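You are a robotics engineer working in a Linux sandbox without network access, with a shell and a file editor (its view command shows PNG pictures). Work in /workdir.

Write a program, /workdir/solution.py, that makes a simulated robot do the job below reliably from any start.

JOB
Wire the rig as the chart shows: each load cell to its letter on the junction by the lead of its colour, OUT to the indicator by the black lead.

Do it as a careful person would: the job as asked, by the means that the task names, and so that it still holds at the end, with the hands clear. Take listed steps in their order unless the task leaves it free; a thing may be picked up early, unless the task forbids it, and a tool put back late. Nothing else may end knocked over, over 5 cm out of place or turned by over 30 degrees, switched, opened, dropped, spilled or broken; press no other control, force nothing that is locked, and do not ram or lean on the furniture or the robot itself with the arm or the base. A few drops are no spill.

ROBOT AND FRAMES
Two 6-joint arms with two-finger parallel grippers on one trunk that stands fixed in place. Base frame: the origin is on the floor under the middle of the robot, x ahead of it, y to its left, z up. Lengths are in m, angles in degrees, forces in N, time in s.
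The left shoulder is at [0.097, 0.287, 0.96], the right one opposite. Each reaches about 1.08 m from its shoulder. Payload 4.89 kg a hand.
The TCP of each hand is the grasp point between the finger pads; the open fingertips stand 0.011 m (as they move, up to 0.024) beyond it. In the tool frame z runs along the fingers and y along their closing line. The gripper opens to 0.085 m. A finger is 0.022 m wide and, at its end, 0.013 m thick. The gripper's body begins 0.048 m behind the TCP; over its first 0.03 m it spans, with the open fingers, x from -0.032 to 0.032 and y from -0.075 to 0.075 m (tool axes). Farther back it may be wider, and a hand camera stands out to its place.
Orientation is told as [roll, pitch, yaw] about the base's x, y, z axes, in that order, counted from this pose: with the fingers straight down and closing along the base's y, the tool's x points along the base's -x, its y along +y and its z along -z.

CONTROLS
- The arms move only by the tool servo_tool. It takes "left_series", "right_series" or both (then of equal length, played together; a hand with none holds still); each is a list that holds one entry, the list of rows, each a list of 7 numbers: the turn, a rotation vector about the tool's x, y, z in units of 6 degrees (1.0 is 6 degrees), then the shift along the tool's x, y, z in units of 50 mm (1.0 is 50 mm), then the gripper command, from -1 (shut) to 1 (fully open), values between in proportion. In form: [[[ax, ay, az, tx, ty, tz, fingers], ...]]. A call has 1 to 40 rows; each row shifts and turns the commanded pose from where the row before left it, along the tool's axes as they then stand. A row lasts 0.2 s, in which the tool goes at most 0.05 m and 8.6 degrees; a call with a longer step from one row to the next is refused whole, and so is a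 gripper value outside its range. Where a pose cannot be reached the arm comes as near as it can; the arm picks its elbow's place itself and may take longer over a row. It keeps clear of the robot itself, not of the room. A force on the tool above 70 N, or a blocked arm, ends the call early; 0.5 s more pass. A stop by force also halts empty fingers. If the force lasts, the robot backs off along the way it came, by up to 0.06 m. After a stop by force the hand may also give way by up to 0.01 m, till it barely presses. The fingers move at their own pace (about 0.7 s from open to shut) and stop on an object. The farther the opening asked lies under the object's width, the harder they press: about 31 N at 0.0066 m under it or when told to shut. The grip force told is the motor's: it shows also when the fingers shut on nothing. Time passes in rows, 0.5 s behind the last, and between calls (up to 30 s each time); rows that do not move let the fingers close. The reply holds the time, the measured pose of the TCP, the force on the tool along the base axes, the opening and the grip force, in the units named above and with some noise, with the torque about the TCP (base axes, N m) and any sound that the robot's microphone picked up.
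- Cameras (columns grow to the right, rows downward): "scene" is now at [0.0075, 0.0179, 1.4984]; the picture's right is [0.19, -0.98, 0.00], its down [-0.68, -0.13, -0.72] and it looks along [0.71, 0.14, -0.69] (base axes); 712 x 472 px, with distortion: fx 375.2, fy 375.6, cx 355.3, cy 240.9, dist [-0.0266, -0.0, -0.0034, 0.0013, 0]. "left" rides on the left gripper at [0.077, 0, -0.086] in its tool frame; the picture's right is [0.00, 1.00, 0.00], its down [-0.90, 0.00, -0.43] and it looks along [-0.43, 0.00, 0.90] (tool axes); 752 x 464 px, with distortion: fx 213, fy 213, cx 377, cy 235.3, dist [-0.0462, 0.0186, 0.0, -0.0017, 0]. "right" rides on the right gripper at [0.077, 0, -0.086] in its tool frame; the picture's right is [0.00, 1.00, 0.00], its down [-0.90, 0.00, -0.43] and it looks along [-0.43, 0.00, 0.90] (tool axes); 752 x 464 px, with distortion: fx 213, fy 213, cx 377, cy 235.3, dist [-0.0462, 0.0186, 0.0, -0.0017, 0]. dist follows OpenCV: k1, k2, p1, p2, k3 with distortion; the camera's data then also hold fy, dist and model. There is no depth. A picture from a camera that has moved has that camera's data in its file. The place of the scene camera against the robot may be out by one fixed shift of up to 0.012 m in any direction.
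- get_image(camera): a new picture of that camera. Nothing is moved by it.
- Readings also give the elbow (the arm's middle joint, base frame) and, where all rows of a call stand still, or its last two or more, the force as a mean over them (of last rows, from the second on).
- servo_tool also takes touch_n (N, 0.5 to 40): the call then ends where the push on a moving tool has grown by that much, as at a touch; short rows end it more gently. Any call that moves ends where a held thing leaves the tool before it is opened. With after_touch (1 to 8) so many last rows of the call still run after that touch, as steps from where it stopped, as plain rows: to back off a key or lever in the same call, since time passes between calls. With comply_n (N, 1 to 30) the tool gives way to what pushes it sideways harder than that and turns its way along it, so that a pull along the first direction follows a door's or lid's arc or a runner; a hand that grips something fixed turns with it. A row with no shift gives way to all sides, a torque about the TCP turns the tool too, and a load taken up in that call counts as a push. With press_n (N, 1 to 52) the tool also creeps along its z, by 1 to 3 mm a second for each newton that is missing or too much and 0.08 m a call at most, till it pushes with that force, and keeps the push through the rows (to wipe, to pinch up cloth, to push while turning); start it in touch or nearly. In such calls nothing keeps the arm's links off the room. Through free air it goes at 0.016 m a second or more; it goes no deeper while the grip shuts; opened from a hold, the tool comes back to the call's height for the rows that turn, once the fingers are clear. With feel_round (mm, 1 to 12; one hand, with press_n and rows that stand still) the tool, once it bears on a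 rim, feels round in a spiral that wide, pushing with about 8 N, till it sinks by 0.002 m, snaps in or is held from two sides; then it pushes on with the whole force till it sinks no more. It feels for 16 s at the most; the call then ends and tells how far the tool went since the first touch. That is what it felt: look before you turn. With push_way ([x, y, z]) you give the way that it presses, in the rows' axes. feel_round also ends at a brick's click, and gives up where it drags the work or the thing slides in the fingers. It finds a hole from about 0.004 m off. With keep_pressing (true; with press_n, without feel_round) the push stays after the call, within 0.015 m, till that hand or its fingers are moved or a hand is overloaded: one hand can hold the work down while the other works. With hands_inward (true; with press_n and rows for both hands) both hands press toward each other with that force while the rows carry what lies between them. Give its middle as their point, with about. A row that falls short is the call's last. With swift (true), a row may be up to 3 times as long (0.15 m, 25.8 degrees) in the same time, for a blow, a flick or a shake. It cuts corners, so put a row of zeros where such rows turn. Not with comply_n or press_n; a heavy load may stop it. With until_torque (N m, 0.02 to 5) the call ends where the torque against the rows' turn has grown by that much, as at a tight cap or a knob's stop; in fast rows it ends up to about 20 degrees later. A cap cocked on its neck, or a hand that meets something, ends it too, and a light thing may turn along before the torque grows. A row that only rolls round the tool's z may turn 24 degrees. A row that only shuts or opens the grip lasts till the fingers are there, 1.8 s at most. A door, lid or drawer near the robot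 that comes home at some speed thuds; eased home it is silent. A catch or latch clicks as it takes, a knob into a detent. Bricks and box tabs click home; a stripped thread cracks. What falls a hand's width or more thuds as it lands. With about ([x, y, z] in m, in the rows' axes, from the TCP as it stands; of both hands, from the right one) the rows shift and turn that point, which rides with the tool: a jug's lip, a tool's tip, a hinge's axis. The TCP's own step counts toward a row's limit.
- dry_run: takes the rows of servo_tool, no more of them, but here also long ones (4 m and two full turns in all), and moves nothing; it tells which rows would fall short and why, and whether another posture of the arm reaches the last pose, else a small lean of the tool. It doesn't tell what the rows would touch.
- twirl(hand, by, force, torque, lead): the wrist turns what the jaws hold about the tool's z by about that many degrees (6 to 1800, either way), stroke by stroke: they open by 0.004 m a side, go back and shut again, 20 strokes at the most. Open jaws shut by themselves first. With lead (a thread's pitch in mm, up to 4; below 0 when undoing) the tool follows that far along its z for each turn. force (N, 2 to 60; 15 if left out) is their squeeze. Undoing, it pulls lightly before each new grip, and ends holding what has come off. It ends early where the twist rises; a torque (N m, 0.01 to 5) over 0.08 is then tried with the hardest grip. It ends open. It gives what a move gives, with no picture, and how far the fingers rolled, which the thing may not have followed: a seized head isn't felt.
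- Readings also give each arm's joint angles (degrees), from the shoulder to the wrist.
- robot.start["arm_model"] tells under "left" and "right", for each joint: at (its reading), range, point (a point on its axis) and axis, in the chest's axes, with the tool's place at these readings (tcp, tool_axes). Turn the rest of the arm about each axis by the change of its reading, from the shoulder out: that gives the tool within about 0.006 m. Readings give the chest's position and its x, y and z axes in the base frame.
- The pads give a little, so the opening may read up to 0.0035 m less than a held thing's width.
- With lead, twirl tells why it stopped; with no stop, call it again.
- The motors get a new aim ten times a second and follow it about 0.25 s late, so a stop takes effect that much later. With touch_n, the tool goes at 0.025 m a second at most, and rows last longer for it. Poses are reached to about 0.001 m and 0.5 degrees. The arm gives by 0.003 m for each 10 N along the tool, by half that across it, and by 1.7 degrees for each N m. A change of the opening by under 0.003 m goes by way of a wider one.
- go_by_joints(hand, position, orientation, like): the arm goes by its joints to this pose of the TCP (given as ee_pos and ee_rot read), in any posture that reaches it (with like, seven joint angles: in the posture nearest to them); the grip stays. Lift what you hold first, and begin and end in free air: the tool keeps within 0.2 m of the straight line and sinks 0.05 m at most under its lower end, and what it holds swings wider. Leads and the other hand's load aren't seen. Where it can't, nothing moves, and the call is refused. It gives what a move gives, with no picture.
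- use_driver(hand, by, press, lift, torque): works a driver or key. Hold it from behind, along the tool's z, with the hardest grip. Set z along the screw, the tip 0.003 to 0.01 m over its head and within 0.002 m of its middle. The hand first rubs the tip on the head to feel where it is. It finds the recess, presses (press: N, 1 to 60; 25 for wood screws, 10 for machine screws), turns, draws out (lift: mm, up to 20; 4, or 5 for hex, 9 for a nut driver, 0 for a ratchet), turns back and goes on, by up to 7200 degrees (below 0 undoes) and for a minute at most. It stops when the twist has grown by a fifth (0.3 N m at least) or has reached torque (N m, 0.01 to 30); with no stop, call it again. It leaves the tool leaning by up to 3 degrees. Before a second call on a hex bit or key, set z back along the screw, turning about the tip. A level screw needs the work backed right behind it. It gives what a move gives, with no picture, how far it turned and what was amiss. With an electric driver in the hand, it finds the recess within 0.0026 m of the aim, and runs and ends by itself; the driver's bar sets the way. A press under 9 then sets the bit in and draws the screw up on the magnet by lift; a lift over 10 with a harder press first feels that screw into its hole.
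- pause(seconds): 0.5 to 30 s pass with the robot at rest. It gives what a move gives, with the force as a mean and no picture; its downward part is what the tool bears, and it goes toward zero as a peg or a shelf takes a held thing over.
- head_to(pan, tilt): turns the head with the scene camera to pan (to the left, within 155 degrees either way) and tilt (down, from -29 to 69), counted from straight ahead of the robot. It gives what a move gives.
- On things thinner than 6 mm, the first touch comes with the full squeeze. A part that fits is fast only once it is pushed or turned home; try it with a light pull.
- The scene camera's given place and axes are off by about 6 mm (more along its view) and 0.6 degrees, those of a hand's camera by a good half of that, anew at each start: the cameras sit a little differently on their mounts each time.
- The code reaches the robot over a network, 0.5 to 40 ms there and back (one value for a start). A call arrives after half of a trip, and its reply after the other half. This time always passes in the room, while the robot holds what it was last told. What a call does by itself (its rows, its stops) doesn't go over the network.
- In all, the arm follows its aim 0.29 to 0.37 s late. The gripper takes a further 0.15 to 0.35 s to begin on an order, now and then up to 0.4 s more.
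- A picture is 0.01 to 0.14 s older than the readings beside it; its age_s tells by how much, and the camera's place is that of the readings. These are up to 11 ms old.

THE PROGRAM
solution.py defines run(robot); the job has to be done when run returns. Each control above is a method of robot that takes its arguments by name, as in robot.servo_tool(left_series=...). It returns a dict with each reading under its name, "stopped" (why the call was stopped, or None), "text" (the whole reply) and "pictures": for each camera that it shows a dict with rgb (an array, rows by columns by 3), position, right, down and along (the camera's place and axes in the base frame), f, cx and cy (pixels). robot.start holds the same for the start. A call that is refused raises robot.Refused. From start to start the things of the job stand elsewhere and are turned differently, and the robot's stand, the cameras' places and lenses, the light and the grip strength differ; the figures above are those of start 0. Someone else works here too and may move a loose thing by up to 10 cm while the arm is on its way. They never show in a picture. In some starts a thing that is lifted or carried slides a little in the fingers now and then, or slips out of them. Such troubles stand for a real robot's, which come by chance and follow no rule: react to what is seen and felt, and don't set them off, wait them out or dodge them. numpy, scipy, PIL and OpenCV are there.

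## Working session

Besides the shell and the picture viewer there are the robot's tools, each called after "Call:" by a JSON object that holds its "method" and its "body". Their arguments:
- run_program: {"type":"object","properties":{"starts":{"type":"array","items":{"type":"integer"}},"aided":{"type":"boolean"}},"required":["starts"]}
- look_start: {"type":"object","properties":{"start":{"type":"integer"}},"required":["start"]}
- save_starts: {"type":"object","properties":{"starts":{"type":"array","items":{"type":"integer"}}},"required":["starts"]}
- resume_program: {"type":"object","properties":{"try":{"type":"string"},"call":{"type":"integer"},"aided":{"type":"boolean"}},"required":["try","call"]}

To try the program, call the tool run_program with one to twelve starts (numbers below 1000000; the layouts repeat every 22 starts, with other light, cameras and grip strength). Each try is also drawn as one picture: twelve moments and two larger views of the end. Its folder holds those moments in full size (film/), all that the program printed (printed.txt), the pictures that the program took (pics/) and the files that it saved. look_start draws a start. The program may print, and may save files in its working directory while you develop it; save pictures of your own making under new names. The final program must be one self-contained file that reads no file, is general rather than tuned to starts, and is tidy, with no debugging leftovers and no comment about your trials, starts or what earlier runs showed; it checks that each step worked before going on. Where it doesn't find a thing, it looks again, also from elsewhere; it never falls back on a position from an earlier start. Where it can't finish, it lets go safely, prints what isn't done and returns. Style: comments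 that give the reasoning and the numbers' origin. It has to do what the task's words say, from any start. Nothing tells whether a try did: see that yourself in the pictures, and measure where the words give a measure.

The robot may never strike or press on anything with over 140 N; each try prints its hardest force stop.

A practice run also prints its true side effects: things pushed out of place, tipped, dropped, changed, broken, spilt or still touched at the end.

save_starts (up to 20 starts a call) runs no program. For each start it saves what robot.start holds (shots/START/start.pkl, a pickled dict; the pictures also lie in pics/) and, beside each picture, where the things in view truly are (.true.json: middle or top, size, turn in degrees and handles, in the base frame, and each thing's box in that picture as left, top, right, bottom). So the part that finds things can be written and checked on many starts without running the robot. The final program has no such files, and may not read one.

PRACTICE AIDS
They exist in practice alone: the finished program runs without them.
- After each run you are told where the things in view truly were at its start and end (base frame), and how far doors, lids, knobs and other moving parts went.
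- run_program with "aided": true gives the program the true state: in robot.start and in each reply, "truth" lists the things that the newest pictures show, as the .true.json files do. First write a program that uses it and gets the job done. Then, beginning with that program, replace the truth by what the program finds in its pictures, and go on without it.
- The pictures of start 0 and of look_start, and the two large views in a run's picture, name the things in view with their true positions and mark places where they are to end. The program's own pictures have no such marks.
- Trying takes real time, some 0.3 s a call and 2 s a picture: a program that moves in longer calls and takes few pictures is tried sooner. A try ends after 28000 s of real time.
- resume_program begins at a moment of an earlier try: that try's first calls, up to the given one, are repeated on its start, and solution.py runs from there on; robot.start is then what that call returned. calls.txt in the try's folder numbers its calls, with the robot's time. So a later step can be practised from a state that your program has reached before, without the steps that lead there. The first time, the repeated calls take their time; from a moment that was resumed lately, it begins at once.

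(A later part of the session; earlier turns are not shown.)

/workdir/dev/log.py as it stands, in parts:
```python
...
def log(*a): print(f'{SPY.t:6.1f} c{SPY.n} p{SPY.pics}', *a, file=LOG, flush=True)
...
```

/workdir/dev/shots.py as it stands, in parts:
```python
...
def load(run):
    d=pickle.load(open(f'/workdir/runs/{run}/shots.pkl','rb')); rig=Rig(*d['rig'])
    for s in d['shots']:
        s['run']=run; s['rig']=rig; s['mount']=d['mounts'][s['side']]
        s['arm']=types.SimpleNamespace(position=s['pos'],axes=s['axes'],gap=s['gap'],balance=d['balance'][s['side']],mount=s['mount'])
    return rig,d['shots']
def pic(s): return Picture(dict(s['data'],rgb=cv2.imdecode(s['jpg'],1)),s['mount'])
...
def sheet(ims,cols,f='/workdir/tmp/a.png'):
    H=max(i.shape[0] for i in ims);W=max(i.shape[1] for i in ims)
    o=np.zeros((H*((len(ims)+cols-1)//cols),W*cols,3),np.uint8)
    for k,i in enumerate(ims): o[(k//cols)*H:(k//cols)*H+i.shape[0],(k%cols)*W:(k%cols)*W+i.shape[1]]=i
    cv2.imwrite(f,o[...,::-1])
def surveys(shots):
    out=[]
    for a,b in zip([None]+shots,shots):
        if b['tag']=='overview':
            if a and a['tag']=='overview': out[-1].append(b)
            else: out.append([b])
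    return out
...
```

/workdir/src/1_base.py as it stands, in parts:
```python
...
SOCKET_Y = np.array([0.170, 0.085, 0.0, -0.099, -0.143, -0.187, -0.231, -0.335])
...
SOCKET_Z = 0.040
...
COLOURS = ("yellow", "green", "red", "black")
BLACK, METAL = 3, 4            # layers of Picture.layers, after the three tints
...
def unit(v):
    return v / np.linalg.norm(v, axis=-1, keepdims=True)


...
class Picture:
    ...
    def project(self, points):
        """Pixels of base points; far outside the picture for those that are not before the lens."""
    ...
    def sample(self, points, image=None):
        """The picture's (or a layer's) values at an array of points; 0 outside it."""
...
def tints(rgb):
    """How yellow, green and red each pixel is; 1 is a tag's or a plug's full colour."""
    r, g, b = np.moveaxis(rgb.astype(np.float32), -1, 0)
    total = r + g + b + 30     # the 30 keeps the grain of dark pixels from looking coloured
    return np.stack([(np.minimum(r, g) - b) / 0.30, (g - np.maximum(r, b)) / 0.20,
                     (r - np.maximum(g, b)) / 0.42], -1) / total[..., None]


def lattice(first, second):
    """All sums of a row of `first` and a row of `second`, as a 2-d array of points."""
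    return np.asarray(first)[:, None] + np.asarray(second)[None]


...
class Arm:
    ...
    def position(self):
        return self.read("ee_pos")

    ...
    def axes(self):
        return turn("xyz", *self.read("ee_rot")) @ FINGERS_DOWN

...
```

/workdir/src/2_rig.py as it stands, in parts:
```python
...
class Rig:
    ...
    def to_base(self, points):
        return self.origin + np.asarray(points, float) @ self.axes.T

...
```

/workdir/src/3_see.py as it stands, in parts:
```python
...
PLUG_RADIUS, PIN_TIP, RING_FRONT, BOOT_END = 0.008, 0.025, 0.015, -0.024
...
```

View /workdir/tmp/a.png

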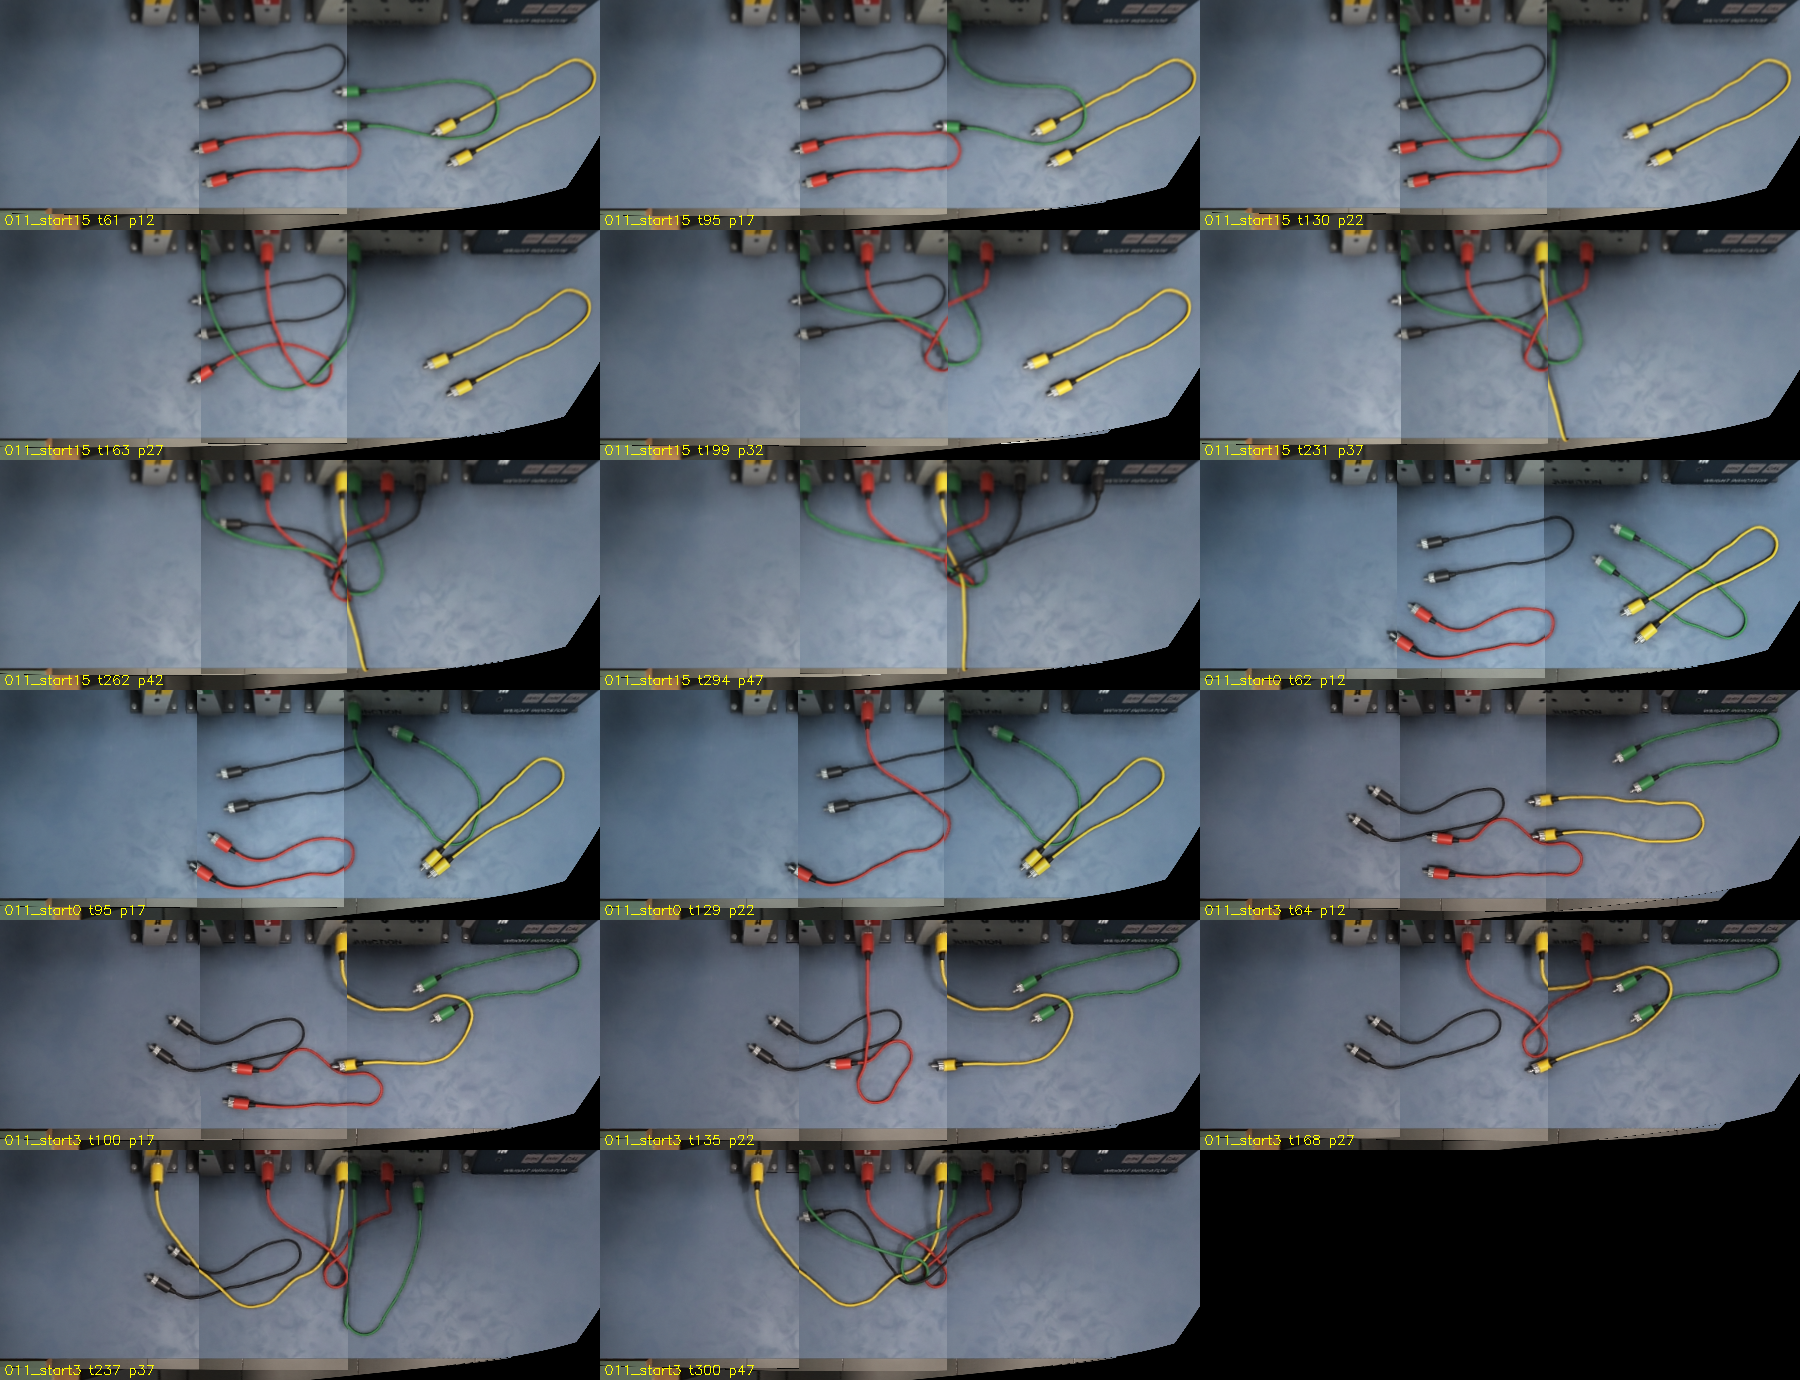

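```bash
cd /workdir && cat > tmp/t10.py <<'E'
import sys; sys.path.insert(0,'dev')
from shots import *
ims=[]
for run in ['011_start2','011_start15','011_start3']:
    rig,shots=load(run)
    for s in shots:
        if s['tag']=='plug_in':
            p=pic(s); m,l=s['grip']; c=s['pos']+s['axes']@m
            t=min([t for t in s['truth'] if 'plug' in t['name']],key=lambda t:np.linalg.norm(t['centre']-c))
            print(run[4:],t['name'][:3],((np.array(t['centre'])-c)*1000).round(1),l,round(s['read_gap']*1000,1),end=' | ')
            u,v=p.project(c).astype(int); im=cv2.resize(p.rgb[v-45:v+40,u-32:u+32],None,fx=3.5,fy=3.5,interpolation=cv2.INTER_CUBIC)
            ims.append((255*(im[::-1,::-1]/255.)**0.7).astype(np.uint8))
sheet(ims,8)
E
python3 tmp/t10.py
```

```text
start2 yel [-0.4  0.2  0.4] 10 15.8 | start2 yel [-1.3  0.4 -0.4] 10 16.0 | start2 red [0.1 0.2 0.9] 10 16.0 | start2 red [0.3 0.2 1. ] 10 15.9 | start2 gre [-0.4  0.2  1. ] 0 15.8 | start2 gre [0.1 0.5 1.1] 20 16.2 | start2 bla [1.  0.2 0.1] 10 15.8 | start2 bla [-0.4  0.3 -1.8] 10 14.9 | start15 gre [-0.1  0.6  0.5] 10 15.9 | start15 gre [ 2.5  0.6 -0.8] 10 16.1 | start15 red [-0.6  0.3 -1.4] 10 16.0 | start15 red [1.3 0.6 0.6] 10 15.7 | start15 yel [-0.8 -0.5  1.7] 10 15.2 | start15 bla [ 2.2 -0.2  0.1] 10 16.0 | start15 bla [ 0.2 -0.7 -1.3] 10 15.5 | start3 yel [-0.3  0.  -1.1] 10 15.7 | start3 red [ 0.9  0.1 -0.1] 10 16.1 | start3 red [ 0.9  0.2 -1.5] 10 16.2 | start3 yel [ 0.3  0.  -1.4] 10 15.8 | start3 gre [-0.5  0.2 -0.2] 10 15.9 | start3 gre [-1.1  0.6  0.4] 10 15.5 | start3 bla [-0.5  0.1 -0.3] 10 15.8 | 
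```

View /workdir/tmp/a.png

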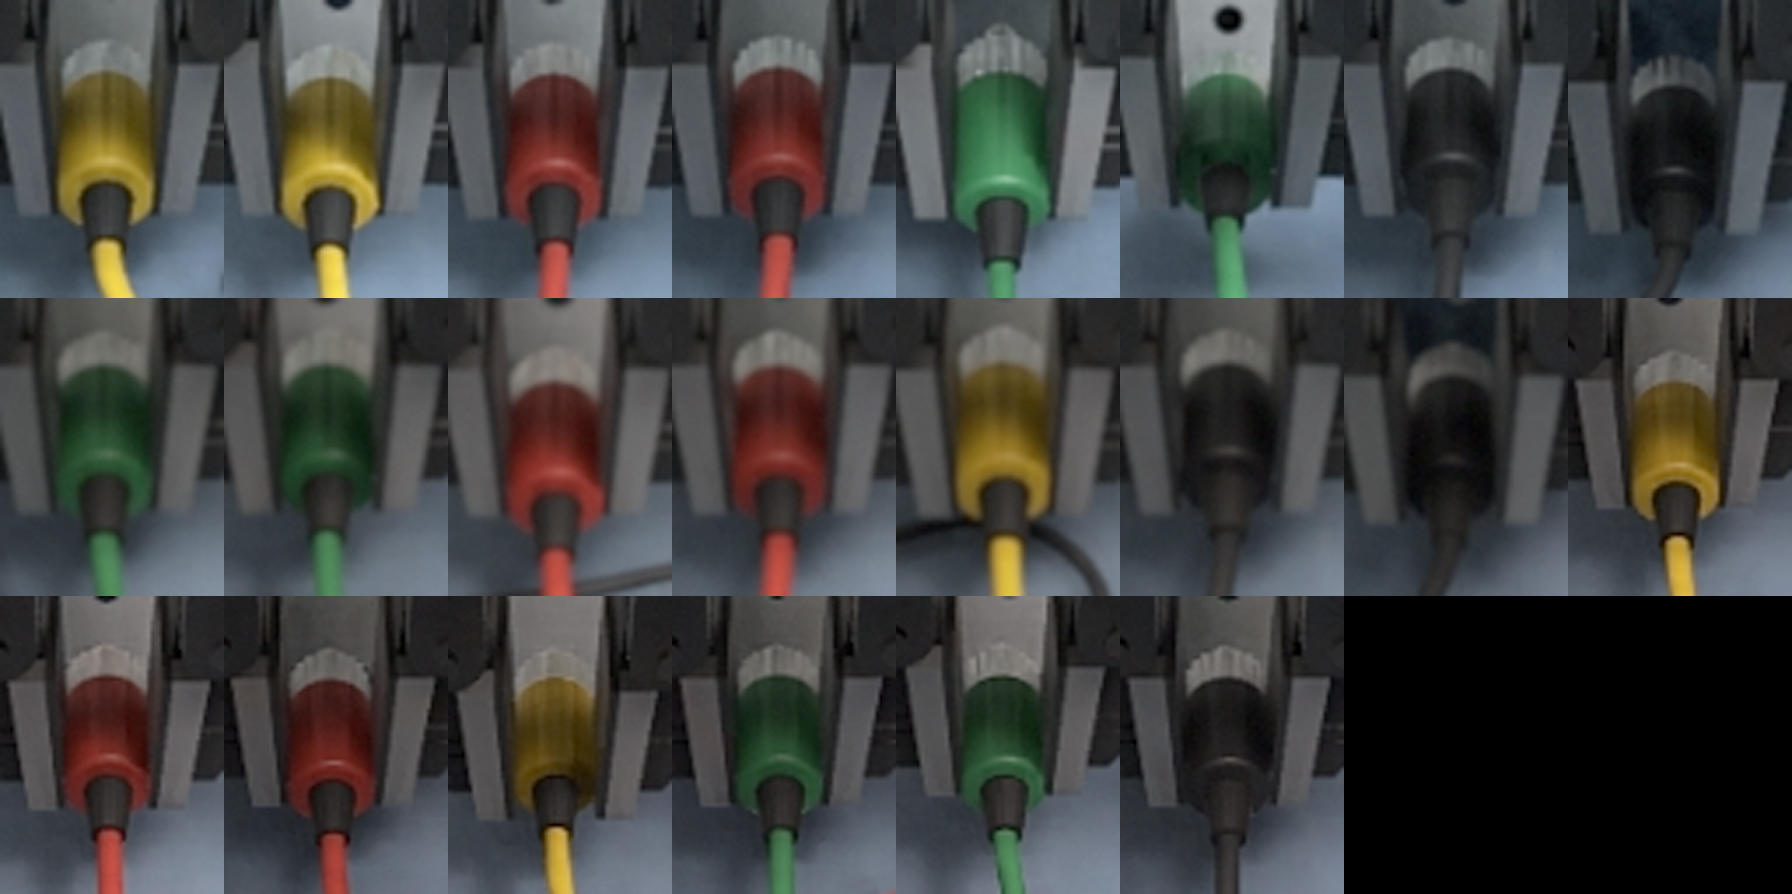

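```bash
cd /workdir
cat >> src/3_see.py <<'E'
def ring_shift(picture, balance, colour, centre, axis):
    """How far along its axis a plug stands from `centre`, by the edge between body and ring; or None."""
    sight = picture.position - centre
    top = unit(sight - (sight @ axis) * axis)
    around = np.radians(np.arange(-50, 51, 10))
    skin = PLUG_RADIUS * (np.outer(np.cos(around), top) + np.outer(np.sin(around), np.cross(top, axis)))
    shifts = np.arange(-0.024, 0.016, 0.00025)
    rgb = picture.sample(centre + lattice(np.outer(BODY_FRONT + shifts, axis), skin)) * balance
    # A black body has about half the ring's brightness or less, which counts like a full tint.
    body = -np.log(rgb.mean(2) + 5) if colour == BLACK else tints(rgb)[..., colour]
    profile = np.median(body, 1)
    edges = np.arange(40, len(shifts) - 16)
    sharp = np.array([profile[i - 16:i].mean() - profile[i:i + 16].mean() for i in edges])
    long = np.array([np.median(profile[i - 40:i]) - profile[i:i + 16].mean() for i in edges])
    best = np.argmax(sharp * (long > 0.25))
    return shifts[edges[best]] if min(sharp[best], long[best]) > 0.25 else None


E
sed -i 's/^PLUG_RADIUS, PIN_TIP, RING_FRONT, BOOT_END = .*/PLUG_RADIUS, BODY_FRONT, RING_FRONT, PIN_TIP = 0.008, 0.007, 0.015, 0.025/' src/3_see.py
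cat > tmp/t11.py <<'E'
import sys; sys.path.insert(0,'dev')
from shots import *
W=[0,1,2,0,1,2,3,3]; R={}
for run in sys.argv[1:]:
    rig,shots=load(run)
    for s in shots:
        if s['tag']=='plug_in':
            p=pic(s); m,l=s['grip']; c=s['pos']+s['axes']@m
            t=min([t for t in s['truth'] if 'plug' in t['name']],key=lambda t:np.linalg.norm(t['centre']-c))
            e=(np.array(t['centre'])-c)*1000; sh=ring_shift(p,s['arm'].balance,COLOURS.index(t['name'].split()[0]),c,rig.axes[:,0])
            print(t['name'][:3],e[[0,2]].round(1),round(e[0]+e[2]*np.tan(np.radians(37+l)),1),None if sh is None else round(sh*1000,1),end=' | ')
        if s['tag']=='overview':
            p=pic(s)
            for k in range(8):
                c=rig.to_base([-0.015,SOCKET_Y[k],SOCKET_Z])
                if abs(c[1]-p.position[1])<0.2:
                    sh=ring_shift(p,s['arm'].balance,W[k],c,rig.axes[:,0])
                    R.setdefault((k,k in s['filled']),[]).append(np.nan if sh is None else sh*1000)
print()
for k in sorted(R):
    a=np.array(R[k]); b=a[~np.isnan(a)]; print(k,len(a),len(b),np.percentile(b,[0,10,50,90,100]).round(1) if len(b) else '')
E
python3 tmp/t11.py 011_start0 011_start2 011_start3 011_start15
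```

```text
gre [1.1 0.7] 1.8 1.8 | red [-1.1  0.9] -0.1 0.0 | red [-0.9 -0.7] -1.7 -2.2 | bla [-1.8  0.3] -1.4 -1.5 | bla [-1.6 -1.2] -3.6 -3.5 | yel [-0.4  0.4] 0.0 -0.5 | yel [-1.3 -0.4] -1.8 -2.0 | red [0.1 0.9] 1.0 -0.7 | red [0.3 1. ] 1.3 1.0 | gre [-0.4  1. ] 0.3 -0.7 | gre [0.1 1.1] 1.9 1.0 | bla [1.  0.1] 1.0 0.5 | bla [-0.4 -1.8] -2.3 -3.7 | yel [-0.3 -1.1] -1.5 -2.0 | red [ 0.9 -0.1] 0.8 -0.2 | red [ 0.9 -1.5] -0.8 -1.7 | yel [ 0.3 -1.4] -1.3 -1.2 | gre [-0.5 -0.2] -0.8 -0.7 | gre [-1.1  0.4] -0.7 -0.7 | bla [-0.5 -0.3] -0.9 -1.2 | gre [-0.1  0.5] 0.4 0.3 | gre [ 2.5 -0.8] 1.6 0.8 | red [-0.6 -1.4] -2.1 -3.5 | red [1.3 0.6] 1.9 0.3 | yel [-0.8  1.7] 1.0 1.5 | bla [2.2 0.1] 2.3 1.3 | bla [ 0.2 -1.3] -1.2 -0.7 | 
(0, False) 52 0 
(0, True) 22 22 [-1.5 -1.  -0.5 -0.2  0. ]
(1, False) 52 0 
(1, True) 22 22 [-2.  -1.5 -1.  -0.5 -0.5]
(2, False) 12 0 
(2, True) 32 32 [-1.5 -1.2 -0.7 -0.5 -0.2]
(3, False) 38 0 
(3, True) 36 36 [-1.  -0.7 -0.5  0.   0.3]
(4, False) 24 0 
(4, True) 50 50 [-2.5 -2.  -0.7 -0.5  0.3]
(5, False) 28 0 
(5, True) 46 46 [-1.  -0.7 -0.5  0.   0. ]
(6, False) 24 2 [-13.5 -13.4 -13.2 -13.  -13. ]
(6, True) 13 13 [-1.2 -0.7 -0.5 -0.3 -0.2]
(7, False) 28 28 [10.8 11.3 11.5 11.8 11.8]
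(7, True) 9 9 [11.3 11.5 11.8 11.8 11.8]
```

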